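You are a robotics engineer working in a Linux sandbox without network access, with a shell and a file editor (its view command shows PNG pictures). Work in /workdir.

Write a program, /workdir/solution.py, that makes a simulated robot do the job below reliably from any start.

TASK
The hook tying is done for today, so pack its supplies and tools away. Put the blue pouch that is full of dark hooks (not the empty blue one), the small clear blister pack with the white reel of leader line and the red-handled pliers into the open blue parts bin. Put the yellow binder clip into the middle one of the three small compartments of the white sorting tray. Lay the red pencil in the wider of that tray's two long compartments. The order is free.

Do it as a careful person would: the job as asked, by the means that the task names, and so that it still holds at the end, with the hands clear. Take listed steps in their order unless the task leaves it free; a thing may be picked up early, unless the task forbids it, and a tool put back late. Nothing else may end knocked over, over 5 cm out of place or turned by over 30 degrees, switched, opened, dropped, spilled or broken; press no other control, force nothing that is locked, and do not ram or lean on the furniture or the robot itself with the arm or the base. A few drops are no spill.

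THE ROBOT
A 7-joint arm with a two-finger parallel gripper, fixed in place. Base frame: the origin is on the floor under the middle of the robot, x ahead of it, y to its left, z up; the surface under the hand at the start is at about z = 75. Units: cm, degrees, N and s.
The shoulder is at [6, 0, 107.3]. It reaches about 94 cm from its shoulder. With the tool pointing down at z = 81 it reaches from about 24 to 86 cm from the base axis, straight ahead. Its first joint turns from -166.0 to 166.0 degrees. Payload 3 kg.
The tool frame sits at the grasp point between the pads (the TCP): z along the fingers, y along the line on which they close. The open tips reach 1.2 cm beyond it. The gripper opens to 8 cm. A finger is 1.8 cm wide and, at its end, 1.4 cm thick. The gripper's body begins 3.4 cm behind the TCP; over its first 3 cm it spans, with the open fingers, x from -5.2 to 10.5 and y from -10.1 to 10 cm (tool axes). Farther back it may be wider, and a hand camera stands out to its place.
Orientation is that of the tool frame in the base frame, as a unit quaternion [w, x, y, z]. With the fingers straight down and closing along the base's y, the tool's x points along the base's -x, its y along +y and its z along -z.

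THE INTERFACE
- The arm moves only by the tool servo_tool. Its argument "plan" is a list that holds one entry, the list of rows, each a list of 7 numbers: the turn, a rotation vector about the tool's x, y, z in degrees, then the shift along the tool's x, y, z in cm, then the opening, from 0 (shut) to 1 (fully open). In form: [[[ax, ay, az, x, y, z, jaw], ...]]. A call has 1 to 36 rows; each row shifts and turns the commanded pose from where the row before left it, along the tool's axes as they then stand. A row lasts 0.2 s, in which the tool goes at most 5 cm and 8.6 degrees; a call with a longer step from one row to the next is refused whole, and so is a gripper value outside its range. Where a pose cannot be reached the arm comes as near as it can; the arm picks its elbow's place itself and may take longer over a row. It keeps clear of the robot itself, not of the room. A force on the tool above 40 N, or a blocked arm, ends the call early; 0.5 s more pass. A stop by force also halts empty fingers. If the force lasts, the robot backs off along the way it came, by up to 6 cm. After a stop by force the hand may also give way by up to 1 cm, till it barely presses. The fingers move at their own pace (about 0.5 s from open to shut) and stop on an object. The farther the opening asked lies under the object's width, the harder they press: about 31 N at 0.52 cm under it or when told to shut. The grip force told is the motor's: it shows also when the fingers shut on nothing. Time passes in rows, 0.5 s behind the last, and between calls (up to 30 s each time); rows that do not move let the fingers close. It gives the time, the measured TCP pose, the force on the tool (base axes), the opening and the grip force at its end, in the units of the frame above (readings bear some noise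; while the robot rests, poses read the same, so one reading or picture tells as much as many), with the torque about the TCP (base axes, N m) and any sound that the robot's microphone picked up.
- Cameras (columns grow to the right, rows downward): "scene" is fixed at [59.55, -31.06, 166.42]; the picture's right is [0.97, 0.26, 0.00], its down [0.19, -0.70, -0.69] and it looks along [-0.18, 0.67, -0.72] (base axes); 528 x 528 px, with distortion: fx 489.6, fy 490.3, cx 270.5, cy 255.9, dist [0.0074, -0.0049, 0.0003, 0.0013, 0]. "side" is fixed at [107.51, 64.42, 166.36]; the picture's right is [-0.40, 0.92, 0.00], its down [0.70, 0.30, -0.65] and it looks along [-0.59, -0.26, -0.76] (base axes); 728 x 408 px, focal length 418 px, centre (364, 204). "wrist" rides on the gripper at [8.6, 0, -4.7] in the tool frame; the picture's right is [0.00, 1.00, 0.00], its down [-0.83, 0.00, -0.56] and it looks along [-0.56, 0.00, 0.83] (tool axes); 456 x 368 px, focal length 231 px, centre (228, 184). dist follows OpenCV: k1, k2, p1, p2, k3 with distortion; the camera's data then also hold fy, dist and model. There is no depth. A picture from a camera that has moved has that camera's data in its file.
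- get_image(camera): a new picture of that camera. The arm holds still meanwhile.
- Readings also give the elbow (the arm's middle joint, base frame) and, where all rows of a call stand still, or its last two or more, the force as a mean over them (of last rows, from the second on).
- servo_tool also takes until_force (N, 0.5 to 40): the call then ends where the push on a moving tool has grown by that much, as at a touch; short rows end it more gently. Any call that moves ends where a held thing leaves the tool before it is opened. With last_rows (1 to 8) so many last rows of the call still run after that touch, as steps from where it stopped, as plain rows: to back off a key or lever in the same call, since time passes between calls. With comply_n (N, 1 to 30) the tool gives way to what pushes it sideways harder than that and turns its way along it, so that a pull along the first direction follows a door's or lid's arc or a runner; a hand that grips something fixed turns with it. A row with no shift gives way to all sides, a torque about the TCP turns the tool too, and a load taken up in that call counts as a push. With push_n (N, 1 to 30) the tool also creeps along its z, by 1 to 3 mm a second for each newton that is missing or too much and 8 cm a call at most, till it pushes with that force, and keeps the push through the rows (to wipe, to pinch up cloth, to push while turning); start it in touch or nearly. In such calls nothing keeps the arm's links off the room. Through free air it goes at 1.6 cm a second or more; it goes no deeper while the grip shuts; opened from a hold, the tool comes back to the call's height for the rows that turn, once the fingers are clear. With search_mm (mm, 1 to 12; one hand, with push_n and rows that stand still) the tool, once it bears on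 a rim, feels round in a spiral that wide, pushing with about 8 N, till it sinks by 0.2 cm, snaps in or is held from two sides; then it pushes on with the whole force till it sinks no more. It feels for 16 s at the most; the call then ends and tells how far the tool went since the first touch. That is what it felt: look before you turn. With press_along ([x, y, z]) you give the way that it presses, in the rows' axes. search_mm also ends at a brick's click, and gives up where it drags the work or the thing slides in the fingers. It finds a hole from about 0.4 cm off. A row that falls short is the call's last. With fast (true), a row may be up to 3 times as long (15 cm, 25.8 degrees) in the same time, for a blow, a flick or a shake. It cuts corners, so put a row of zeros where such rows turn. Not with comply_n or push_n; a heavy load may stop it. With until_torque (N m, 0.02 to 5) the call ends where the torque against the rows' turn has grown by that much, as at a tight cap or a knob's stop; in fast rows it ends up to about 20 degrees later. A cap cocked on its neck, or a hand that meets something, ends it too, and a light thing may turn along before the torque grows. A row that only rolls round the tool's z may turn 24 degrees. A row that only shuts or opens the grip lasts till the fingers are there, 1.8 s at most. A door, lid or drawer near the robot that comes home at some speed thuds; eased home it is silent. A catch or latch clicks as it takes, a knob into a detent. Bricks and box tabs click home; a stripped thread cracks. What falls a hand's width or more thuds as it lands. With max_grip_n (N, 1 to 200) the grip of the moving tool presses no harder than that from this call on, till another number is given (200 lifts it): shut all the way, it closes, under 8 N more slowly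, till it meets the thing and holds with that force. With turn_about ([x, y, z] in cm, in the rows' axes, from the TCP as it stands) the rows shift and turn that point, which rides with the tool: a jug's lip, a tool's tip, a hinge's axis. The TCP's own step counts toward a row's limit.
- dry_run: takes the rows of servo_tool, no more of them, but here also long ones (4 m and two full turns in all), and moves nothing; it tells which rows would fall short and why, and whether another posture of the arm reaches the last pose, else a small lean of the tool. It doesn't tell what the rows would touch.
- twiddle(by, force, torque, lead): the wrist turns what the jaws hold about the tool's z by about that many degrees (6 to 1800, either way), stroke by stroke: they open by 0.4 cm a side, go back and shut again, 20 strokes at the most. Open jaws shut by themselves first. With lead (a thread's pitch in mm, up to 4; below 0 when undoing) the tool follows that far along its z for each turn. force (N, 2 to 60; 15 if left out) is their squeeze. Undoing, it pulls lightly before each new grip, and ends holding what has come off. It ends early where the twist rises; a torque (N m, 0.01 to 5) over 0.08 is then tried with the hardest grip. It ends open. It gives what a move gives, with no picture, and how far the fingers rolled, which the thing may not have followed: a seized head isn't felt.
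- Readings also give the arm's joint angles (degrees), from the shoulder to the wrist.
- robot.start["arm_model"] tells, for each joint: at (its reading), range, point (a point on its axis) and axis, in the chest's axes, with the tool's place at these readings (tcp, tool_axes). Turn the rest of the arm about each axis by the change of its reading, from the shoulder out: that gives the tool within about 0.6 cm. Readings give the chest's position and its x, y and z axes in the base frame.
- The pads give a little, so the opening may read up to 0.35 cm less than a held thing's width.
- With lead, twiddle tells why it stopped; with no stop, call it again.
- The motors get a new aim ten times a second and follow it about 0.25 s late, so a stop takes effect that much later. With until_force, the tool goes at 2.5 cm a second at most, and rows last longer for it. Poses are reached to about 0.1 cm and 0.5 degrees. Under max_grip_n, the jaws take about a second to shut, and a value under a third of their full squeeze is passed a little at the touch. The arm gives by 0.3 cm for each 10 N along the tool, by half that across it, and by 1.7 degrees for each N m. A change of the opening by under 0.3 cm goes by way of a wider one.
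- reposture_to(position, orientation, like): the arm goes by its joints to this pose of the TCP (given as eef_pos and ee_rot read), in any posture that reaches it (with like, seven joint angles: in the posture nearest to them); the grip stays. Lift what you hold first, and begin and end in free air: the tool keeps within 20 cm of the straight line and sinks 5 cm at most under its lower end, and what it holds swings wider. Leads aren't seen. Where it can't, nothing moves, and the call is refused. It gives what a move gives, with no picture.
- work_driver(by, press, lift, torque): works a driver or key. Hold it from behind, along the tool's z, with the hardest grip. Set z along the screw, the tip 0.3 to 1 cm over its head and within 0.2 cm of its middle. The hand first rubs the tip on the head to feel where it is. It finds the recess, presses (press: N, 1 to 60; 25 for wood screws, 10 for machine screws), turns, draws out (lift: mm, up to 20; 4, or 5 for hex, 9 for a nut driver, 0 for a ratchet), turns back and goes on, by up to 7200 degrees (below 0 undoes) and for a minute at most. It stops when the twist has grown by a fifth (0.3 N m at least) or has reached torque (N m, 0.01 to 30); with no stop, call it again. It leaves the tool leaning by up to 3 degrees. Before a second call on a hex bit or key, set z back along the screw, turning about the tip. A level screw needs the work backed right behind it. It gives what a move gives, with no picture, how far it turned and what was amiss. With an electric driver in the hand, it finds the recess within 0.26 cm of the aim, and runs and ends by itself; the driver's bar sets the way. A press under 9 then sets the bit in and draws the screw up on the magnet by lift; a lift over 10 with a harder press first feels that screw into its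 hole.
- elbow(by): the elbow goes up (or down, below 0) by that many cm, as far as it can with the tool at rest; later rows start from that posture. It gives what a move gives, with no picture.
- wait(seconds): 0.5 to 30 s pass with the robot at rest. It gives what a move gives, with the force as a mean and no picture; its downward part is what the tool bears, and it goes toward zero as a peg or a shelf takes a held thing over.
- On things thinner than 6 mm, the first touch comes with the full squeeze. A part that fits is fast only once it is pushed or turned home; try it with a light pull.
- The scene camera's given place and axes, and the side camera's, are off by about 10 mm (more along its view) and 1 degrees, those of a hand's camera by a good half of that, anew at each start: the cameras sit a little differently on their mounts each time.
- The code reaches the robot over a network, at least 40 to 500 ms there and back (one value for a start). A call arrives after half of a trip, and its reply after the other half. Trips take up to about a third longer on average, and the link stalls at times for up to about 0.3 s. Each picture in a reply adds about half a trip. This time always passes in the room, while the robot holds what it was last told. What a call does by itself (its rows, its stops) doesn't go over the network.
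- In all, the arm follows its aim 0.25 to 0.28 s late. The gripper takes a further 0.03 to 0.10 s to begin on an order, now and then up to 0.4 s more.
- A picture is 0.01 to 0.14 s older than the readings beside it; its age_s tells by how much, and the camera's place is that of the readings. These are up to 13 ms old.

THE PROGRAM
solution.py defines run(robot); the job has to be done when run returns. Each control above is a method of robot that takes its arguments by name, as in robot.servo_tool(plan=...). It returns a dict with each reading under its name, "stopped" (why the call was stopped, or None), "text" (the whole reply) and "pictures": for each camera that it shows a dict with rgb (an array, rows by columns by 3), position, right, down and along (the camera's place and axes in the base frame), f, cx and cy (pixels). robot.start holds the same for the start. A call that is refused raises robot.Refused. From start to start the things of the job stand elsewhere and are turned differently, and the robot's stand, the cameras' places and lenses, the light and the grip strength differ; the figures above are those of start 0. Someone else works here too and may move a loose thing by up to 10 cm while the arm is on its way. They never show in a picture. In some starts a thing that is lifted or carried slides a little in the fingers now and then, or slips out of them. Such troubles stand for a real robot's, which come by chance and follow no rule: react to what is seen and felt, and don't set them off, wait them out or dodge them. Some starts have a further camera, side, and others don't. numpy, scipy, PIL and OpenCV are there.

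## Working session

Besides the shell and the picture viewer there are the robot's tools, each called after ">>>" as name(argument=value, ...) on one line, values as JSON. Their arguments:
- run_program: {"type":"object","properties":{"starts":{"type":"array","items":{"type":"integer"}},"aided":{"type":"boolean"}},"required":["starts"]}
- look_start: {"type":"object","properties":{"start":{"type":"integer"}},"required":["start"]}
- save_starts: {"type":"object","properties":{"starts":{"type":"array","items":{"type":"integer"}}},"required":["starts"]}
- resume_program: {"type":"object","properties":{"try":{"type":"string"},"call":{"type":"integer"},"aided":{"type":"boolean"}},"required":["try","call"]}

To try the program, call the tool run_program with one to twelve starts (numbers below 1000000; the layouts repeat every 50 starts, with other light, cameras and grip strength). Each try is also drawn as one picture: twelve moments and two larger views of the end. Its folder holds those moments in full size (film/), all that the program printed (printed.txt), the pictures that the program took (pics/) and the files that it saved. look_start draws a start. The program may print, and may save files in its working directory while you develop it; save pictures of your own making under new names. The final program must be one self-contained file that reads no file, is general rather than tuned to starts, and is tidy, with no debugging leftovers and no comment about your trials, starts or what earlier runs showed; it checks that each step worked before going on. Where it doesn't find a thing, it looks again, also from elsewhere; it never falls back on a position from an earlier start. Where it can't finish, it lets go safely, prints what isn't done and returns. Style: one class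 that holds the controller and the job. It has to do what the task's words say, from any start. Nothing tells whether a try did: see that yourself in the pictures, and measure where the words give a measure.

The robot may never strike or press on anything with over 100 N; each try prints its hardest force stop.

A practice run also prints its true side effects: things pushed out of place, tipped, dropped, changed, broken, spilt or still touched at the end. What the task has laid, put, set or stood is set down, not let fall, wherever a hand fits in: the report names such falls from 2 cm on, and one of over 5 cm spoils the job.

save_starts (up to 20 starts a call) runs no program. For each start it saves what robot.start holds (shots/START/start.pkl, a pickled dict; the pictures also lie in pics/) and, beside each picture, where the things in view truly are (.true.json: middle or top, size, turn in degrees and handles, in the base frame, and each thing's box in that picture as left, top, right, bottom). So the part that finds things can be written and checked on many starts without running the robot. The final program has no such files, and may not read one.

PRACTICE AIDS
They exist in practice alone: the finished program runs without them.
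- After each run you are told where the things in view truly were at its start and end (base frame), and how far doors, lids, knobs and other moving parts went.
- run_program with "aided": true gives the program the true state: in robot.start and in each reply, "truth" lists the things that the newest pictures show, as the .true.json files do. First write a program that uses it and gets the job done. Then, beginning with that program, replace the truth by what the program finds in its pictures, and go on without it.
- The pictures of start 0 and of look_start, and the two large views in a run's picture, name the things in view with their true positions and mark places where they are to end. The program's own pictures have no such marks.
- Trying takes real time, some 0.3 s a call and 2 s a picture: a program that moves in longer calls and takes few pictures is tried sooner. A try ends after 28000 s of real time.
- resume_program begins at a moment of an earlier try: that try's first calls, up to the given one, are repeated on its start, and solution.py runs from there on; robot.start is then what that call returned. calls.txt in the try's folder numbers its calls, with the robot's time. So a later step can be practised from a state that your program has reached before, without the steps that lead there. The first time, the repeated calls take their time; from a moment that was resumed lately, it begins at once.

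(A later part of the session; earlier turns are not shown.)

```bash
cd /workdir; sed -n 1,420p dev/main.py
```

```text
"""Packs the hook-tying things away: pliers, line pack and hook pouch into the blue bin,
the binder clip and the pencil into their compartments of the sorting tray.

Lengths are in cm and angles in degrees, in the robot's base frame. The pose of a thing is
(x, y, z of what it rests on, yaw). Things are found by matching simple shape models to
the pictures; grips and places are chosen by trying the hand's shape against what stands around.
"""
import functools
import itertools
from types import SimpleNamespace

import cv2
import numpy as np
from scipy import fft
from scipy.optimize import least_squares, minimize
from scipy.spatial.transform import Rotation

TABLE = 75.0
SHOULDER = np.array([6.0, 0.0, 107.3])
DOWN = np.diag([-1.0, 1.0, -1.0])
CAMERA_AT = np.array([8.6, 0.0, -4.7])
CAMERA_TILT = 34.0
FULL_GAP = 8.0
TIP = 1.23
HOVER = 9.0
ATTEMPTS = 8
REACH = 71.0
WRIST_UNDERSIDE = np.array([(x, y, -6.0) for x in np.linspace(-5, 5, 8) for y in np.linspace(-5, 5, 8)])
RED, YELLOW, BLUE, FILM, LIGHT, PALE, SOLID, GREY, THIN, HOOKS, UNSEEN = range(11)

# What the hand must keep clear of, as blocks (x0, x1, y0, y1, height) in each thing's own frame.
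BLOCKS = {
    'bin': [(-7.5, -6.8, -11.8, 11.8, 12.5), (6.8, 7.5, -11.8, 11.8, 12.5),
            (-7.5, 7.5, 10.0, 11.8, 12.5), (-7.5, 7.5, -11.8, -11.0, 6.9),
            (-7.5, 7.5, -11.8, 11.8, 0.4)],
    'tray': [(-13.0, 13.0, -8.5, -7.4, 3.5), (-13.0, 13.0, 7.4, 8.5, 3.5),
             (-13.0, -11.8, -8.5, 8.5, 3.5), (11.8, 13.0, -8.5, 8.5, 3.5),
             (-13.0, 13.0, -0.25, 0.2, 3.2), (-13.0, 13.0, 3.95, 4.4, 3.2),
             (-4.1, -3.65, -8.5, 0.0, 3.2), (3.65, 4.1, -8.5, 0.0, 3.2),
             (-13.0, 13.0, -8.5, 8.5, 0.4)],
    'pliers': [(-8.6, 1.6, -2.7, 2.7, 1.6), (1.6, 8.6, -1.3, 1.3, 1.4)],
    'pack': [(-3.1, 3.1, -4.4, 4.4, 1.9)],
    'pouch': [(-6.0, 6.0, -6.0, 6.0, 2.2)],
    'empty pouch': [(-6.0, 6.0, -6.0, 6.0, 0.2)],
    'clip': [(-1.1, 3.4, -1.25, 1.25, 2.0)],
    'pencil': [(-8.6, 8.6, -0.4, 0.4, 0.8)],
}

# Where each thing goes: the container, and the compartment as (x0, x1, y0, y1) in its frame.
RIMS = {'bin': (7.5, 11.8), 'tray': (13.0, 8.5)}
BIN_INSIDE = (-6.8, 6.8, -11.0, 11.0)
GOALS = {
    'pliers': ('bin', BIN_INSIDE),
    'pack': ('bin', BIN_INSIDE),
    'pouch': ('bin', BIN_INSIDE),
    'clip': ('tray', (-3.65, 3.65, -7.4, -0.25)),
    'pencil': ('tray', (-11.8, 11.8, 0.2, 3.95)),
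}

# For each thing: the finger gaps that mean it is held, and how far to open to let it go.
HOLDS = {'pliers': ((3.8, 6.4), 1.2), 'pack': ((5.0, 6.6), 1.0), 'pouch': ((0.12, 5.0), 4.0),
         'clip': ((1.0, 3.3), 0.6), 'pencil': ((0.4, 1.2), 1.2)}
# How far over the table the fingertips shut.
CLEARANCE = {'pliers': 0.25, 'pack': 0.2, 'pouch': 0.0, 'clip': 0.2, 'pencil': 0.06}
# Forces (N): what counts as a touch, how the fingertips press on a thing, and two grips.
TOUCH, PRESS, GENTLE, FIRM = 3.0, 4.0, 5.0, 200.0
# Where the shut fingertips go to shift each thing: on top of it, or beside it on either side.
TOP_SPOTS = {'pliers': [(4.0, 0)],
             'pack': list(itertools.product((-2, 0, 2), (-2, 0, 2))),
             'pouch': list(itertools.product((-3, 0, 3), (-3, 0, 3)))}
SIDE_SPOTS = {'pliers': [(-5.5, 4.4), (-2.5, 4.3), (0.5, 4.0), (3.8, 3.0), (6.5, 2.7)],
              'clip': [(-0.6, 2.9), (0.6, 2.9), (2.6, 2.5), (-2.8, 0.0), (-2.8, 1.2)],
              'pencil': [(-5, 2.1), (-2, 2.1), (0, 2.1), (2, 2.1), (5, 2.1), (-10.3, 0), (10.3, 0)]}
# Each thing's radius of gyration under a push.
GYRATION = {'pliers': 5.2, 'pack': 3.4, 'pouch': 5.2, 'clip': 1.9, 'pencil': 14.0}
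# The match above which a close view surely shows the thing, and what else could pass for it.
SURE = {'bin': 0.7, 'tray': 0.8, 'pliers': 0.62, 'pack': 0.68, 'pouch': 0.55, 'clip': 0.55, 'pencil': 0.5}
LOOKALIKES = {'pencil': ('pliers', 'bin'), 'pouch': ('empty pouch',), 'empty pouch': ('pouch', 'bin')}
# How things may lie: the pliers with each handle swung out about the pivot, the pack turned over.
VARIANTS = {'pliers': (0, 4, 8, 12, 16, 20), 'pack': (0, 180)}
PIVOT = 4.6
HANDLE_LINE = ((-8.6, -5.0, -1.5, 1.6), (2.05, 2.02, 1.75, 1.3))
HANDLE_RADIUS = 0.77
# What shows a thing in the bin: a colour class, in a patch of at least this width and area.
SIGNS = {'pliers': (RED, 0.6, 6), 'pack': (PALE, 3.0, 7), 'pouch': (HOOKS, 1.8, 6)}


def spin(axis, angle):
    """Rotation matrix about the x (0), y (1) or z (2) axis."""
    c, s = np.cos(np.radians(angle)), np.sin(np.radians(angle))
    i, j = (axis + 1) % 3, (axis + 2) % 3
    m = np.eye(3)
    m[i, i], m[i, j], m[j, i], m[j, j] = c, -s, s, c
    return m


def to_base(points, pose):
    return np.asarray(points, float) @ spin(2, pose[3]).T + pose[:3]


def to_local(points, pose):
    return (np.asarray(points, float) - pose[:3]) @ spin(2, pose[3])


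def lattice(x0, x1, y0, y1, z0, z1, step):
    """Points that fill a box, its faces included."""
    axes = [np.linspace(a, b, int(np.ceil(abs(b - a) / step)) + 1)
            for a, b in ((x0, x1), (y0, y1), (z0, z1))]
    return np.stack(np.meshgrid(*axes), -1).reshape(-1, 3)


def ramp(value, low, high):
    return np.clip((value - low) / (high - low), 0.0, 1.0)


def bearing(point):
    return np.degrees(np.arctan2(point[1] - SHOULDER[1], point[0] - SHOULDER[0]))


def span_to(point):
    return np.hypot(point[0] - SHOULDER[0], point[1] - SHOULDER[1])


def polar(radius, angle, z):
    return np.array([*(SHOULDER + spin(2, angle)[:, 0] * radius)[:2], z])


def height_of(name):
    return BLOCKS[name][0][4]


def first(items):
    return items[0]


def wrap(angle):
    return (angle + 180.0) % 360.0 - 180.0


class Packer:
    """The arm's controller and the job. A step that doesn't work raises RuntimeError."""

    def __init__(self, robot):
        self.robot = robot
        self.read(robot.start)
        self.aim = (self.pos, self.rot)
        self.jaw = FULL_GAP
        self.load = np.empty((0, 3))
        self.covered = None
        self.mount = np.zeros(6)
        self.variant = dict.fromkeys(BLOCKS, 0)
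        self.crumpled = False
        self.surveyed = False
        self.body = self.body_points()
        self.where = {}
        self.tall = []
        self.overview = []
        self.close_view = None
        self.taken_from = None
        self.tried = {name: [] for name in GOALS}
        self.pushes_made = dict.fromkeys(GOALS, 0)
        self.packed = set()
        self.troubles = (RuntimeError, robot.Refused)

    # ------------------------------------------------------------------ the arm

    def read(self, reply):
        w, x, y, z = reply['ee_rot']
        self.pos = np.array(reply['eef_pos'], float)
        self.rot = Rotation.from_quat([x, y, z, w]).as_matrix()
        self.gap = reply['finger_gap']
        self.joints = reply['joint angles']

    @staticmethod
    def hand(yaw, pitch=0.0, roll=0.0):
        """Tool axes with the fingers down; the camera is on the side away from yaw, and pitch raises it."""
        return spin(2, yaw) @ DOWN @ spin(1, pitch) @ spin(0, roll)

    @staticmethod
    def state_of(pos, rot):
        """A tool pose as (x, y, z, lean about x, lean about y, yaw), the yaw within the wrist's range."""
        axis = np.cross((0, 0, -1.0), rot[:, 2])
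        lean = axis * np.arccos(np.clip(-rot[2, 2], -1, 1)) / max(np.linalg.norm(axis), 1e-9)
        level = Rotation.from_rotvec(-lean).as_matrix() @ rot @ DOWN
        middle = bearing(pos) + 45
        yaw = middle + wrap(np.degrees(np.arctan2(level[1, 0], level[0, 0])) - middle)
        return np.array([*pos, *np.degrees(lean[:2]), yaw])

    def pose_of(self, state):
        lean = Rotation.from_rotvec((*state[3:5], 0), degrees=True).as_matrix()
        return state[:3], lean @ self.hand(state[5])

    @staticmethod
    def posture(pos, rot):
        """How the arm stands, elbow up, for a tool pose: the wrist's centre, its distance from the
        shoulder, the upper arm's lean and the angles of the last two joints."""
        down = rot[:, 2]
        flange = pos - 20.7 * down
        forearm = flange - SHOULDER
        for _ in range(3):
            back = (forearm @ down) * down - forearm
            back /= max(np.linalg.norm(back), 1e-6)
            wrist = flange + 8.8 * back
            out = wrist - SHOULDER
            span, level = np.linalg.norm(out), np.hypot(out[0], out[1])
            slope = np.arctan2(out[2], level)
            upper = slope + np.arccos(np.clip((span ** 2 - 477.8) / (65.32 * span), -1, 1))
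            lower = slope - np.arccos(np.clip((span ** 2 + 477.8) / (78.6 * span), -1, 1)) - 0.21
            forearm = np.array([*(out[:2] * np.cos(lower) / level), np.sin(lower)])
        bend = np.degrees(np.arccos(np.clip(forearm @ down, -1, 1))) * np.sign(back @ (SHOULDER - flange))
        return SimpleNamespace(wrist=wrist, span=span, lean=75.4 - np.degrees(upper), bend=bend,
                               roll=-np.degrees(np.arctan2(back @ rot[:, 1], back @ rot[:, 0])))

    def spare_reach(self, pos, rot):
        return REACH - self.posture(pos, rot).span

    def reachable(self, pos, rot, above=0.0):
        """Whether the arm can take a pose, and also stand by some height above it."""
        arm = self.posture(pos, rot)
        turn = bearing(pos) - self.state_of(pos, rot)[5]
        return (26 < arm.span <= REACH and arm.bend > 12 and -195 < turn < 105
                and -195 < turn + wrap(arm.roll - turn) < 105
                and (not above or self.reachable(pos + (0, 0, above), rot)))

    def follow(self, states, speed=22.0, **options):
        """Moves through some states, easing in and out. With until_force, tells if it met something."""
        states = np.vstack([self.state_of(*self.aim), *states])
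        steps = np.diff(states, axis=0)
        effort = np.maximum(np.linalg.norm(steps[:, :3], axis=1) / (0.2 * speed),
                            np.linalg.norm(steps[:, 3:], axis=1) / 7.0) + 1e-6
        count = int(np.ceil(effort.sum())) + 2
        pace = np.minimum(3, np.minimum(np.arange(count) + 1, count - np.arange(count)))
        marks = np.cumsum(pace) / pace.sum() * effort.sum()
        path = np.array([np.interp(marks, np.r_[0, np.cumsum(effort)], column) for column in states.T]).T
        for row in range(0, count, 36):
            poses = [self.aim] + [self.pose_of(state) for state in path[row:row + 36]]
            rows = [[*Rotation.from_matrix(r0.T @ r1).as_rotvec(degrees=True).tolist(),
                     *(r0.T @ (p1 - p0)).tolist(), float(self.jaw / FULL_GAP)]
                    for (p0, r0), (p1, r1) in zip(poses, poses[1:])]
            reply = self.robot.servo_tool(plan=[rows], **options)
            self.read(reply)
            self.aim = poses[-1]
            touched = 'as much as was asked' in (reply['stopped'] or '')
            if touched:
                self.aim = (np.array([*self.aim[0][:2], self.pos[2]]), self.aim[1])
            turn_error = Rotation.from_matrix(self.rot.T @ self.aim[1]).magnitude()
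            error = max(np.linalg.norm(self.pos - self.aim[0]), 20 * turn_error)
            if error > 0.45:
                self.aim = (self.pos, self.rot)
            if touched:
                return True
            if reply['stopped'] or error > 1.5:
                raise RuntimeError(reply['stopped'] or 'the arm fell short')
        return False

    def move(self, pos, rot=None, **options):
        return self.follow([self.state_of(pos, self.aim[1] if rot is None else rot)], **options)

    def rise(self, height, speed=8.0, **options):
        return self.move(self.aim[0] + (0, 0, height), speed=speed, **options)

    def set_jaw(self, opening, rows=3, **options):
        """Opens or shuts the fingers; if they catch on the table, it lifts them a little and goes on."""
        self.jaw = min(opening, FULL_GAP)
        plan = [[[0, 0, 0, 0, 0, 0, float(self.jaw / FULL_GAP)]] * rows]
        for _ in range(3):
            reply = self.robot.servo_tool(plan=plan, **options)
            self.read(reply)
            if not reply['stopped']:
                break
            self.aim = (self.pos, self.rot)
            self.rise(0.08)

    def press(self):
        """Lets the fingertips bear lightly on what lies under them."""
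        pos, rot = self.aim
        self.set_jaw(self.jaw, 6, push_n=PRESS, press_along=(-rot[2]).tolist())
        self.aim = (np.array([*pos[:2], self.pos[2] - 0.02 * PRESS]), rot)

    # ------------------------------------------------------------------ keeping clear

    @staticmethod
    def finger_points(opening):
        """Points on each of the two fingers, in the tool's frame."""
        sections = ((TIP, 1.34), (-0.6, 1.34), (-1.0, 1.62), (-1.4, 1.9), (-1.8, 2.17),
                    (-2.2, 2.44), (-3.4, 2.44))
        finger = np.vstack([lattice(-0.9, 0.9, opening / 2, opening / 2 + thick, z, z, 0.95)
                            for z, thick in sections])
        return finger, finger * (1, -1, 1)

    @staticmethod
    def body_points():
        """Points on the underside of the gripper's body, camera and flange, in the tool's frame."""
        plates = [(-1.8, 1.8, -10.2, 10.2, -3.4), (-2.4, 2.4, -10.2, 10.2, -8.0),
                  (-5.3, -2.9, -1.7, 1.7, -4.3), (-5.3, -2.9, -1.7, 1.7, -8.0),
                  (7.4, 10.8, -1.5, 1.5, -5.0), (3.1, 10.8, -1.5, 1.5, -7.0),
                  (-4.3, 4.3, -8.8, 4.3, -10.6), (-4.5, 4.5, -4.5, 4.5, -17.0)]
        return np.vstack([lattice(x0, x1, y0, y1, z, z, 1.3) for x0, x1, y0, y1, z in plates])

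    def obstacles(self, skip=None):
        """All known blocks, as rows of (x, y, z, yaw, x0, x1, y0, y1, height)."""
        rows = [(*pose, *block) for name, pose in self.where.items()
                if name != skip and name not in self.packed for block in BLOCKS[name]]
        return np.array(rows + [(*pose, *block) for pose, block in self.tall]).reshape(-1, 9)

    @staticmethod
    def ground(points, blocks, margin):
        """The height of what stands under some points, or within a margin beside them."""
        c, s = np.cos(np.radians(blocks[:, 3])), np.sin(np.radians(blocks[:, 3]))
        dx, dy = points[:, :1] - blocks[:, 0], points[:, 1:2] - blocks[:, 1]
        x, y = c * dx + s * dy, c * dy - s * dx
        over = ((x > blocks[:, 4] - margin) & (x < blocks[:, 5] + margin)
                & (y > blocks[:, 6] - margin) & (y < blocks[:, 7] + margin))
        return np.where(over, blocks[:, 2] + blocks[:, 8], TABLE).max(1, initial=TABLE)

    def lowest(self, pos, rot, points, blocks, margin):
        """How low the TCP can come down at a place before the wrist or some points of the tool land."""
        wrist = self.posture(pos, rot).wrist + WRIST_UNDERSIDE
        points = np.vstack([points @ rot.T + pos, wrist])
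        return pos[2] + (self.ground(points, blocks, margin) - points[:, 2]).max()

    @staticmethod
    def tipped(load):
        """Points of a load as it is held, and as it would hang if it tipped in the fingers."""
        return np.vstack([load @ spin(1, angle) for angle in (0, 30, -30, 60, -60)])

    def draw_in(self, path):
        """Shifts the states that are out of reach toward the shoulder."""
        for state in path:
            while self.spare_reach(*self.pose_of(state)) < 0:
                state[:2] -= spin(2, bearing(state))[:2, 0] * 0.25

    def travel(self, pos, rot, skip=None):
        """Goes to a pose, rising on the way as far as the hand and its load need."""
        start, goal = self.state_of(*self.aim), self.state_of(pos, rot)
        count = int(max(np.linalg.norm((goal - start)[:2]) / 2, np.abs(goal - start)[3:].max() / 8)) + 2
        path = np.linspace(start, goal, count)
        points = np.vstack([self.body, *self.finger_points(max(self.jaw, self.gap)), self.tipped(self.load)])
        blocks = self.obstacles(skip)
        self.draw_in(path)
        for state in path:
            at, axes = self.pose_of(state)
            over_table = TABLE + 4.5 - (points @ axes[2]).min()
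            state[2] = max(state[2], over_table, self.lowest(at, axes, points, blocks, 2.5) + 2.0)
        height = np.minimum(np.maximum.accumulate(path[:, 2]), np.maximum.accumulate(path[::-1, 2])[::-1])
        padded = np.pad(height, 1, 'edge')
        path[:, 2] = np.maximum(padded[:-2], np.maximum(height, padded[2:]))
        self.draw_in(path)
        self.follow([*path, goal], speed=15.0 if len(self.load) else 22.0)
        if abs(self.joints[2]) > 25:
            self.read(self.robot.elbow(by=20))

    def look_at(self, point, distance, tilt=CAMERA_TILT, yaw=None):
        """Takes a picture of a point; with the full tilt the camera looks straight down."""
        now = self.state_of(*self.aim)[5] if yaw is None else yaw
        options = []
        for heading, pitch in itertools.product(now + np.arange(-180, 180, 10), {tilt, 22, 10, 0}):
            rot = self.hand(heading, pitch)
            pos = point[:3] - rot @ (spin(1, -CAMERA_TILT)[:, 2] * distance + CAMERA_AT)
            if self.reachable(pos, rot) and pos[2] > TABLE + 14:
                arm = self.posture(pos, rot)
                cramp = max(0, 15 - arm.lean) + max(0, 35 - arm.bend) / 2
                turn = abs(self.state_of(pos, rot)[5] - now)
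                options.append((turn / 12 + abs(pitch - tilt) + cramp, pos, rot))
        if not options:
            nearer = polar(np.clip(span_to(point) - 4, 35, 90), bearing(point), point[2])
            return self.look_at(nearer, distance + 1, tilt, yaw)
        self.travel(*min(options, key=first)[1:])
        return self.snap()

    def other_side(self, point, angle):
        """The hand's yaw for a second look at a point: turned toward the middle of the wrist's range."""
        yaw = self.state_of(*self.aim)[5]
        return yaw + (angle if yaw < bearing(point) + 45 else -angle)

    # ------------------------------------------------------------------ pictures

    def view_of(self, picture, on_wrist):
        """A picture as maps of colour classes, with its camera and the hand masked out."""
        rgb = picture['rgb'].astype(np.float32)
        top, low = rgb.max(2), rgb.min(2)
        neutral = (low > 90) & (top < 245) & (top < 1.4 * low)
        if neutral.sum() > 300:
            cast = np.median(rgb[neutral] / rgb[neutral].mean(1, keepdims=True), 0)
            rgb /= cast
        r, g, b = cv2.split(rgb)
        cloth, white = np.percentile(rgb.max(2), [12, 98])
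        level = (rgb.max(2) - cloth) / max(white - cloth, 120.0)
        maps = np.zeros((*r.shape, UNSEEN + 1), np.float32)
        maps[..., RED] = ramp((r - np.maximum(g, b)) / (r + 25), 0.15, 0.35)
        maps[..., YELLOW] = ramp((np.minimum(r, g) - b - 0.7 * np.abs(r - g)) / (g + 25), 0.09, 0.26)
        blueness = (b - (r + g) / 2) / (b + 40)
        maps[..., BLUE] = ramp(blueness, 0.25, 0.42)
        maps[..., SOLID] = ramp(level, 0.13, 0.36)
        maps[..., LIGHT] = maps[..., SOLID] * (1 - maps[..., [RED, YELLOW, BLUE]].max(2))
        maps[..., PALE] = maps[..., LIGHT] * (1 - ramp(blueness, 0.17, 0.25))
        maps[..., GREY] = (rgb.mean(2) - cloth) / max(white - cloth, 120.0)
        reddish = cv2.dilate(maps[..., RED], np.ones((7, 7), np.uint8))
        dark = 1 - np.max([ramp(level, 0.2, 0.45), maps[..., BLUE], reddish], 0)
        around = cv2.medianBlur(picture['rgb'][..., 1].copy(), 9)
        maps[..., THIN] = ramp(np.abs(picture['rgb'][..., 1] - around.astype(np.float32)), 5, 25)
        maps[..., HOOKS] = (ramp(cv2.blur(maps[..., THIN], (11, 11)), 0.15, 0.35)
                            * ramp(cv2.blur(dark, (11, 11)), 0.1, 0.35))
        blank = np.eye(UNSEEN + 1)[UNSEEN]
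        maps[[0, -1]] = maps[:, [0, -1]] = blank
        view = SimpleNamespace(
            maps=maps, on_wrist=on_wrist, eye=np.array(picture['position'], float),
            axes=np.array([picture[k] for k in ('right', 'down', 'along')], float),
            focal=np.array([picture['f'], picture.get('fy', picture['f'])]),
            centre=np.array([picture['cx'], picture['cy']]), dist=picture.get('dist'))
        maps[..., FILM] = maps[..., BLUE]
        if 'bin' in self.where:
            box = to_base(lattice(-7.5, 7.5, -11.8, 11.8, 0, 12.5, 1.5), self.where['bin'])
            maps[..., FILM] *= 1 - self.silhouette(view, [box])
        if on_wrist:
            parts = [*self.finger_points(self.gap), self.load]
            hidden = self.silhouette(view, [part @ self.rot.T + self.pos for part in parts])
            hidden[-12:] = 1
            if self.covered is not None:
                hidden[self.covered] = 1
```

```bash
cd /workdir; sed -n 420,830p dev/main.py
```

```text
                hidden[self.covered] = 1
            pad = 15 if self.mount.any() else 45
            maps[cv2.dilate(hidden, np.ones((pad, pad), np.uint8)) > 0] = blank
        return view

    def silhouette(self, view, bodies):
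        """A mask of the pixels that some convex bodies, given as points, cover in a view."""
        mask = np.zeros(view.maps.shape[:2], np.uint8)
        for points in bodies:
            points = points[(points - view.eye) @ view.axes[2] > 1.0]
            if len(points):
                cv2.fillConvexPoly(mask, cv2.convexHull(self.project(view, points).astype(np.int32)), 1)
        return mask

    def snap(self, camera='wrist'):
        picture = self.robot.get_image(camera=camera)['pictures'][camera]
        return self.view_of(picture, camera == 'wrist')

    def camera_of(self, view, mount=None):
        """Place and axes of a view's camera, corrected for how it sits on the wrist."""
        if not view.on_wrist:
            return view.eye, view.axes
        mount = self.mount if mount is None else mount
        return (view.eye + mount[:3] @ view.axes,
                Rotation.from_rotvec(mount[3:], degrees=True).as_matrix() @ view.axes)

    def project(self, view, points):
        eye, axes = self.camera_of(view)
        q = (points - eye) @ axes.T
        xy = q[..., :2] / np.maximum(q[..., 2:], 1e-3)
        if view.dist is not None:
            rr = np.minimum((xy ** 2).sum(-1, keepdims=True), 1.0)
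            xy = xy * (1 + rr * (view.dist[0] + rr * (view.dist[1] + rr * view.dist[4])))
        return np.clip(xy * view.focal + view.centre, -5000, 5000)

    def sample(self, view, points):
        """The view's colour classes at points in space."""
        pixels = np.clip(self.project(view, points), 0, np.array(view.maps.shape[1::-1]) - 1.001)
        whole = pixels.astype(int)
        col, row = whole[..., 0], whole[..., 1]
        part = (pixels - whole).astype(np.float32)
        a, b = part[..., :1], part[..., 1:]
        return ((view.maps[row, col] * (1 - a) + view.maps[row, col + 1] * a) * (1 - b)
                + (view.maps[row + 1, col] * (1 - a) + view.maps[row + 1, col + 1] * a) * b)

    # ------------------------------------------------------------------ finding things

    @staticmethod
    @functools.lru_cache(maxsize=None)
    def appearance(name, variant):
        """How a thing looks: groups of (colour class, weight, points in its frame)."""
        step = 0.5 if name in ('bin', 'tray') else 0.3 if 'pouch' in name else 0.15
        grid = lattice(-16.5, 16.5, -16.5, 16.5, 0, 0, step)
        x, y = grid[:, 0], grid[:, 1]
        radius = np.hypot(x, y)

        def box(x0, x1, y0, y1):
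            return np.maximum(np.maximum(x0 - x, x - x1), np.maximum(y0 - y, y - y1))

        def band(colour, weight, distance, near, far, z):
            return colour, weight, grid[(distance > near) & (distance <= far)] + (0, 0, z)

        def patch(colour, weight, distance, z, inner=9.0, outer=0.9):
            return [band(colour, weight, distance, -inner, 0, z),
                    band(colour, -weight, distance, 0, outer, z)]

        if name == 'bin':
            rim = box(-7.5, 7.5, -11.8, 11.8)
            return [band(BLUE, 1.0, rim, -9, 0, 12.5), band(BLUE, -1.0, rim, 0, 2.5, 12.5)]
        if name == 'tray':
            return patch(LIGHT, 1.0, box(-13, 13, -8.5, 8.5), 3.4, outer=2.0)
        if name == 'pliers':
            along, out, _ = (np.c_[x - PIVOT, np.abs(y), 0 * x] @ spin(2, -variant) + (PIVOT, 0, 0)).T
            across = np.abs(out - np.interp(along, *HANDLE_LINE))
            handles = np.maximum(across - HANDLE_RADIUS, np.abs(along + 3.5) - 5.1)
            head = box(3.2, 8.3, -0.75, 0.75)
            return [*patch(RED, 0.8, handles, 0.9), band(LIGHT, 0.2, head, -9, 0, 1.0),
                    band(RED, -0.5, head, -9, 0, 1.0)]
        if name == 'pack':
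            card, z = box(-3.1, 3.1, -4.4, 4.4), 1.9 if variant else 0.3
            return [band(LIGHT, 0.8, card, -1.0, 0, z), band(SOLID, -1.0, card, 0, 1.0, z),
                    band(LIGHT, 0.2, radius, -1, 1.8, 1.7)]
        if name == 'pouch':
            return [band(FILM, 0.8, radius, 2.8, 5.2, 1.0), band(FILM, -0.8, radius, 8.0, 9.5, 1.0),
                    band(HOOKS, 0.45, radius, -1, 2.8, 1.6), band(BLUE, -0.55, radius, -1, 2.2, 1.6)]
        if name == 'crumpled pouch':
            return [band(FILM, 1.85, radius, -1, 4.3, 2.3), band(FILM, -1.0, radius, 6.0, 8.5, 2.3),
                    band(HOOKS, 0.42, radius, -1, 3.0, 2.3)]
        if name == 'empty pouch':
            return [band(FILM, 1.35, radius, -1, 4.6, 0.5), band(FILM, -1.2, radius, 5.5, 8.5, 0.5)]
        if name == 'clip':
            wires, beside = box(1.7, 3.4, -0.8, 0.8), box(-3.4, 3.4, -3.4, 3.4)
            beside[(box(-1.7, 1.7, -1.9, 1.9) < 0) | (box(0, 4, -1.2, 1.2) < 0)] = 9
            return [*patch(YELLOW, 0.9, box(-1.13, 1.13, -1.3, 1.3), 0.9),
                    band(THIN, 0.3, wires, -9, 0, 1.0), band(THIN, -0.3, beside, -9, 0, 1.0)]
        shaft = box(-6.7, 6.7, -0.35, 0.35)
        return [*patch(RED, 1.1, shaft, 0.4, outer=1.0), *patch(SOLID, 0.2, shaft, 0.4, outer=1.0)]

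    def look_of(self, name):
        """How a thing looks now. Once handled, the pouch is told from the empty one only by its place."""
        handled = name == 'pouch' and self.crumpled and 'empty pouch' in self.where
        return self.appearance('crumpled pouch' if handled else name, self.variant[name])

    def search(self, name, view, centre, radius, rest=TABLE):
        """The best few (score, pose) for a thing within a radius of a point, in one view."""
        groups = self.look_of(name)
        step = 0.6 if name in ('bin', 'tray') else 0.4 if 'pouch' in name else 0.25
        half = int(max(np.hypot(*p[:, :2].T).max() for _, _, p in groups) / step) + 2
        size = fft.next_fast_len(2 * (int(radius / step) + half), real=True)
        u, v = np.meshgrid(*[(np.arange(size) - size // 2) * step] * 2)
        height = rest + groups[0][2][0, 2]
        maps = self.sample(view, np.dstack([u + centre[0], v + centre[1], np.full(u.shape, height)]))
        used = sorted({colour for colour, _, _ in groups} | {UNSEEN})
        spectra = fft.rfft2(maps[..., used].transpose(2, 0, 1))
        best, yaws = np.full(u.shape, -9.0), np.zeros(u.shape)
        period = 360 if name in ('pliers', 'clip') else 1 if 'pouch' in name else 180
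        for yaw in range(0, period, {'pencil': 4, 'clip': 15}.get(name, 7)):
            kernels = np.zeros((len(used), size, size), np.float32)
            for colour, weight, points in groups:
                col, row = -np.rint((points @ spin(2, yaw).T)[:, :2] / step).astype(int).T
                np.add.at(kernels[used.index(colour)], (row, col), weight / len(points))
                np.add.at(kernels[-1], (row, col), 0.6 * min(weight, 0) / len(points))
            score = fft.irfft2((spectra * fft.rfft2(kernels)).sum(0), u.shape)
            yaws[score > best] = yaw
            best = np.maximum(best, score)
        best[np.hypot(u, v) > radius] = -9
        found = []
        for _ in range(3):
            at = np.unravel_index(best.argmax(), best.shape)
            found.append((best[at], np.array([u[at] + centre[0], v[at] + centre[1], rest, yaws[at]])))
            best[np.hypot(u - u[at], v - v[at]) < 0.6 * half * step + 2] = -9
        return found

    def in_sight(self, view, points):
        """Which points a view shows: those in the picture that neither the hand nor the bin hides."""
        maps = self.sample(view, points)
        return (maps[:, UNSEEN] < 0.01) & (maps[:, BLUE] - maps[:, FILM] < 0.5)

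    def refine(self, name, views, pose, if_hidden=0.0):
        """Fits a thing's look closely to some views, and its height if two show it; gives (score, pose)."""
        terms = []
        for view in views:
            groups = [(c, w, p[self.in_sight(view, to_base(p, pose))], len(p))
                      for c, w, p in self.look_of(name)]
            if all(len(p) > 0.4 * whole for _, _, p, whole in groups):
                terms.append((view, np.vstack([p for _, _, p, _ in groups]),
                              np.concatenate([np.full(len(p), c) for c, _, p, _ in groups]),
                              np.concatenate([np.full(len(p), w / len(p)) for _, w, p, _ in groups])))
        if not terms:
            return if_hidden, pose
        stiffness = 0.02 if len(terms) > 1 else 0.5

        def misfit(trial):
            scores = [self.sample(view, to_base(points, trial))[np.arange(len(points)), colours] @ weights
                      for view, points, colours, weights in terms]
            return stiffness * abs(trial[2] - pose[2]) + 1e-4 * abs(trial[3] - pose[3]) - np.mean(scores)

        simplex = np.vstack([pose, pose + np.diag([0.4, 0.4, 0.4, 4.0])])
        fit = minimize(misfit, pose, method='Nelder-Mead',
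                       options=dict(initial_simplex=simplex, xatol=0.03, fatol=1e-3, maxfev=250))
        return -fit.fun, fit.x

    @staticmethod
    def outline(name):
        """Points on a container's upper edges, and their outward normals."""
        a, b, z, corner = (7.55, 11.8, 12.5, 1.5) if name == 'bin' else (13.0, 8.5, 3.4, 2.5)
        front = 6.9 if name == 'bin' else z
        sides = [(lattice(corner - a, a - corner, b, b, z, z, 0.7), (0, 1, 0)),
                 (lattice(corner - a, a - corner, -b, -b, front, front, 0.7), (0, -1, 0)),
                 (lattice(a, a, corner - b, b - corner, z, z, 0.7), (1, 0, 0)),
                 (lattice(-a, -a, corner - b, b - corner, z, z, 0.7), (-1, 0, 0))]
        return (np.vstack([p for p, _ in sides]),
                np.vstack([np.tile(n, (len(p), 1)) for p, n in sides]).astype(float))

    def edges(self, name, view, pose, reach):
        """Looks for a container's edge across each outline point: rays, and which are seen and found."""
        points, normals = self.outline(name)
        t = np.arange(-reach - 0.4, reach + 0.41, 0.04)
        lines = to_base(points[:, None] + normals[:, None] * t[:, None], pose)
        maps = self.sample(view, lines)
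        profile = maps[..., BLUE if name == 'bin' else GREY]
        drop = -np.gradient(cv2.GaussianBlur(profile, (0, 0), 2, sigmaY=0.01), axis=1) / 0.04
        peak = (drop * (np.abs(t) <= reach)).argmax(1)
        strength = drop[np.arange(len(peak)), peak]
        weights = np.clip(drop - 0.4 * strength[:, None], 0, None) * (np.abs(t - t[peak, None]) < 0.4) + 1e-9
        spots = (lines * weights[..., None]).sum(1) / weights.sum(1)[:, None]
        eye, axes = self.camera_of(view)
        to_eye = to_local(eye, pose) - points
        overhang = 0.2 if name == 'tray' else -0.05
        seen = (maps[..., UNSEEN].max(1) < 0.01) & ((to_eye * normals).sum(1) < overhang * to_eye[:, 2])
        return (spots - eye) @ axes.T, seen, seen & (strength > 0.35)

    def fit_container(self, name, views, pose, calibrate=False):
        """Fits the bin's or tray's edges to views, if asked with the wrist camera's mount; till that
        is known, the height may give a little. Gives (share of the edges in sight that fit, pose)."""
        points, normals = self.outline(name)
        pose = np.array([pose[0], pose[1], TABLE, pose[3]])
        stiffness = (0.01, 0.01, 10.0 if calibrate or self.mount.any() else 0.05, 0.01)
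        for reach in (2.0, 1.2, 0.7, 0.4):
            sightings = [self.edges(name, view, pose, reach) for view in views]
            before = np.array([pose[0], pose[1], TABLE, pose[3]])

            def offsets(x):
                out = []
                for view, (rays, _, found) in zip(views, sightings):
                    eye, axes = self.camera_of(view, x[4:] if calibrate else self.mount)
                    rays = rays[found] @ axes
                    spots = eye + rays * ((x[2] + points[found, 2] - eye[2]) / rays[:, 2])[:, None]
                    out.append(((to_local(spots, x[:4]) - points[found]) * normals[found]).sum(1))
                return np.concatenate([*out, stiffness * (x[:4] - before), 0.05 * x[4:]])

            guess = np.r_[pose, self.mount if calibrate else []]
            fit = least_squares(offsets, guess, loss='cauchy', f_scale=reach / 8)
            pose = fit.x[:4]
            if calibrate:
                self.mount = fit.x[4:]
        fitting = np.abs(fit.fun[:-len(guess)]) < 0.3
        facing = np.vstack([normals[found] for _, _, found in sightings])[fitting]
        if np.abs(facing).sum(0)[:2].min() < 5 or abs(pose[2] - TABLE) > 3:
            return 0.0, pose
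        return fitting.sum() / sum(seen.sum() for _, seen, _ in sightings), pose

    def divider_contrast(self, view, pose):
        """How clearly the tray's two short dividers show where this pose puts them."""
        strip = lattice(-6.0, 6.0, -6.0, -1.5, 3.0, 3.0, 0.15)
        grey = self.sample(view, to_base(strip, pose))[:, GREY].reshape(-1, len(np.unique(strip[:, 0])))
        slope = np.abs(np.gradient(np.median(grey, 0)))
        near = np.abs(np.abs(np.unique(strip[:, 0])) - 3.9) < 0.9
        return slope[near].mean() / 0.15

    def match(self, name, view, centre, radius, rest=TABLE):
        """The best (score, pose) of a thing near a point, in a close view; notes how it lies."""
        results = []
        for variant in VARIANTS.get(name, (0,)):
            self.variant[name] = variant
            fits = [self.fit(name, view, pose) if score > 0.2 else (0.0, pose)
                    for score, pose in self.search(name, view, centre, radius, rest)[:2]]
            results += [(score, pose, variant) for score, pose in fits if not self.claimed(name, pose)]
            if any(score > 0.85 for score, _, _ in results):
                break
        score, pose, self.variant[name] = max(results, key=first, default=(0.0, centre, 0))
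        return score, pose

    def fit_bin(self, views, pose):
        """Fits the bin both ways round. Once its front is known, that way counts for more."""
        fits = [self.fit_container('bin', views, pose + (0, 0, 0, turn)) for turn in (0, 180)]
        if self.surveyed:
            fits = [(score - 0.15 * (abs(wrap(at[3] - self.where['bin'][3])) > 90), at) for score, at in fits]
        return max(fits, key=first)

    def fit(self, name, view, pose):
        """Improves a rough pose; a container is also tried the other way round."""
        if name == 'bin':
            return self.fit_bin([view], pose)
        if name == 'tray':
            score, pose = self.fit_container(name, [view], pose)
            sides = [(self.divider_contrast(view, p), p) for p in (pose, pose + (0, 0, 0, 180))]
            (other, _), (contrast, pose) = sorted(sides, key=first)
            return score * (contrast > max(0.12, 3 * other)), pose
        return self.refine(name, [view], pose)

    def find_tall_things(self, views, centre):
        """Blocks for light things near a point that stand as high as the hand's body.
        A column holds one if it is seen light, all the way up, from every side."""
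        step = 0.5
        u, v = np.meshgrid(*[np.arange(-24, 24.1, step)] * 2)
        misses, votes, top_views = np.zeros(u.shape), np.zeros(u.shape), np.zeros(u.shape)
        for view, z in itertools.product(views, (3.0, 6.0, 9.0, 11.6)):
            maps = self.sample(view, np.dstack([u + centre[0], v + centre[1], np.full(u.shape, TABLE + z)]))
            seen = maps[..., UNSEEN] < 0.01
            light = cv2.morphologyEx(maps[..., LIGHT], cv2.MORPH_CLOSE, np.ones((3, 3), np.uint8))
            misses += seen & (light < 0.3)
            votes += seen
            top_views += seen * (z > 10)
        filled = ((misses <= 0.04 * votes) & (top_views >= 3)).astype(np.uint8)
        blocks = []
        for contour in cv2.findContours(filled, cv2.RETR_EXTERNAL, cv2.CHAIN_APPROX_NONE)[0]:
            (col, row), (a, b), yaw = cv2.minAreaRect(contour)
            if cv2.contourArea(contour) * step ** 2 > 9:
                a, b = (a + 2) * step / 2, (b + 2) * step / 2
                pose = np.array([centre[0] - 24 + col * step, centre[1] - 24 + row * step, TABLE, yaw])
                blocks.append((pose, (-a, a, -b, b, 12.6)))
        return blocks

    def sweep(self):
        """Looks over the table from above and with the fixed cameras; gives (view, its middle, radius)."""
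        scene = self.robot.start['pictures']['scene']
        along = np.array(scene['along'])
        middle = bearing(scene['position'] + along * (TABLE - scene['position'][2]) / along[2])
        angles = middle + np.array([-24, 4, 32, 60])
        if bearing(self.pos) > angles.mean():
            angles = angles[::-1]
        views = []
        for angle in angles:
            spot = polar(60, angle, TABLE)
            views.append((self.look_at(spot, 48, 28, angle + 90), spot, 38))
        fixed = [camera for camera in self.robot.start['pictures'] if camera != 'wrist']
        return views + [(self.snap(camera), polar(58, middle + 12, TABLE), 62) for camera in fixed]

    def claimed(self, name, pose):
        """Whether a place lies on another thing that could be mistaken for this one."""
        for other in LOOKALIKES.get(name, ()):
            size = np.abs(BLOCKS[other]).max(0)[[1, 3]] + 0.5
            if other in self.where and (np.abs(to_local(pose[:3], self.where[other])[:2]) < size).all():
                return True
        return False

    def candidates(self, name, views):
        """Likely poses of a thing in wide views, the best first."""
        found = [(score - 0.1 * (not view.on_wrist), pose) for view, spot, radius in views
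                 for score, pose in self.search(name, view, spot, radius) if score > 0.35]
        distinct = []
        for _, pose in sorted(found, key=first, reverse=True):
            if (28 < span_to(pose) < 105 and not self.claimed(name, pose)
                    and all(np.hypot(*(pose - p)[:2]) > 8 for p in distinct)):
                distinct.append(pose)
        return distinct[:3]

    def inspect(self, name, guess):
        """Looks closely near a guess, if need be from other sides too; tells if the thing is there."""
        distance = {'bin': 36, 'tray': 29, 'pouch': 29}.get(name, 26)
        yaw = None
        for tilt in (CAMERA_TILT, 15, CAMERA_TILT, 15):
            view = self.look_at(np.array([*guess[:2], TABLE]), distance + 3 * (tilt < 20), tilt, yaw)
            score, pose = self.match(name, view, guess, 14)
            if score < 0.3 and yaw is not None:
                return False
            if score > SURE[name] and np.hypot(*(pose - guess)[:2]) < 5:
                self.close_view, self.where[name] = view, pose
                return True
            if score > 0.3 and np.hypot(*(pose - guess)[:2]) >= 5:
                guess = pose
            else:
                yaw = self.other_side(guess, 80)
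        return False

    def find(self, name):
        """Finds a thing where it was last seen, else wherever the wide views show it; tells if it did."""
        def guesses():
            if name in self.where:
                yield self.where[name]
            yield from self.candidates(name, self.overview)
            self.overview = self.sweep()
            yield from self.candidates(name, self.overview)

        tried = []
        for guess in guesses():
            if sum(np.hypot(*(guess - other)[:2]) < 4 for other in tried) < 2:
                tried.append(guess)
                if self.attempt(self.inspect, name, guess):
                    return True
        return False

    def require(self, name):
        if not self.find(name):
            raise RuntimeError(f'could not find the {name}')
        return self.where[name]

    def survey(self):
        """Finds the containers and the things, and calibrates the wrist camera on the tray."""
        self.overview = self.sweep()
        tray = self.require('tray')
        views = [self.close_view] + [view for view, _, _ in self.overview if view.on_wrist]
        views += [self.look_at(tray, 28, 12, bearing(tray) + turn) for turn in (170, -10)]
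        self.where['tray'] = self.fit_container('tray', views, tray, calibrate=True)[1]
        for name in ('bin', *GOALS):
            for pose in self.candidates(name, self.overview)[:1]:
                self.where[name] = pose
        pouch = self.require('pouch')
        outward = spin(2, bearing(pouch))
        views = [self.close_view] + [view for view, _, _ in self.overview if view.on_wrist]
        for offset, tilt, turn in (((4, 15, 0), 25, 180), ((4, -15, 0), 25, 180), ((2, 0, 4), -8, 80),
                                   ((4, 0, 0), 0, 0), ((2, 0, 4), -8, -80)):
            views.append(self.look_at(pouch[:3] + outward @ offset, 42, tilt, bearing(pouch) + turn))
        self.tall = self.find_tall_things(views, pouch)
        for pose in self.candidates('empty pouch', [(view, pouch, 30) for view in views])[:1]:
            self.where['empty pouch'] = pose
        home = self.require('bin')
        views = [self.close_view, self.look_at(home, 40, 8, self.other_side(home, 70))]
        score, home = self.fit_bin(views, home)
        if score < SURE['bin']:
            raise RuntimeError('the bin did not stay in place')
        self.where['bin'], self.surveyed = home, True
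        return True

    # ------------------------------------------------------------------ choosing grips and places

    def splay(self, x):
        """How much farther out the pliers' handles lie at a place along them than when shut."""
        return max(0.0, PIVOT - x) * np.tan(np.radians(self.variant['pliers']))

    def sound(self, name, grip):
        """Whether the fingers of a twisted grip come down clear of a thing and can square it up.
        Leaning ones may ride over the pencil, so they are kept for when pushing it has not helped."""
        twist = abs(grip.twist)
        if name == 'pliers':
            along, out, _ = spin(2, twist) @ (-0.9, grip.opening / 2, 0) + (grip.x, 0, 0)
            return out > np.interp(along, *HANDLE_LINE) + self.splay(along) + HANDLE_RADIUS + 0.25
        if name == 'pencil':
            level = not grip.roll and (twist <= 15 or abs(grip.pitch) <= 10)
            return level or not twist or self.pushes_made[name] >= 2
        return not twist or grip.heading % 180 == 90

    def grips(self, name):
        """Ways to take a thing, each with how much worse it is: the place along the thing, the hand's
        heading to it, the twist by which the closing fingers turn it, the hand's lean and its opening."""
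        spots, headings, twists, openings = {0: 0}, {0: 0, 180: 0}, (0,), {FULL_GAP: 0}
        pitches, rolls = (0, 10, 20, -10), {0: 0}
        if name == 'pliers':
            spots, twists = {-1.5: 0, -0.3: 2, -2.8: 2, 0.6: 6}, (0, 15, -15, 30, -30)
        elif name == 'pack':
```

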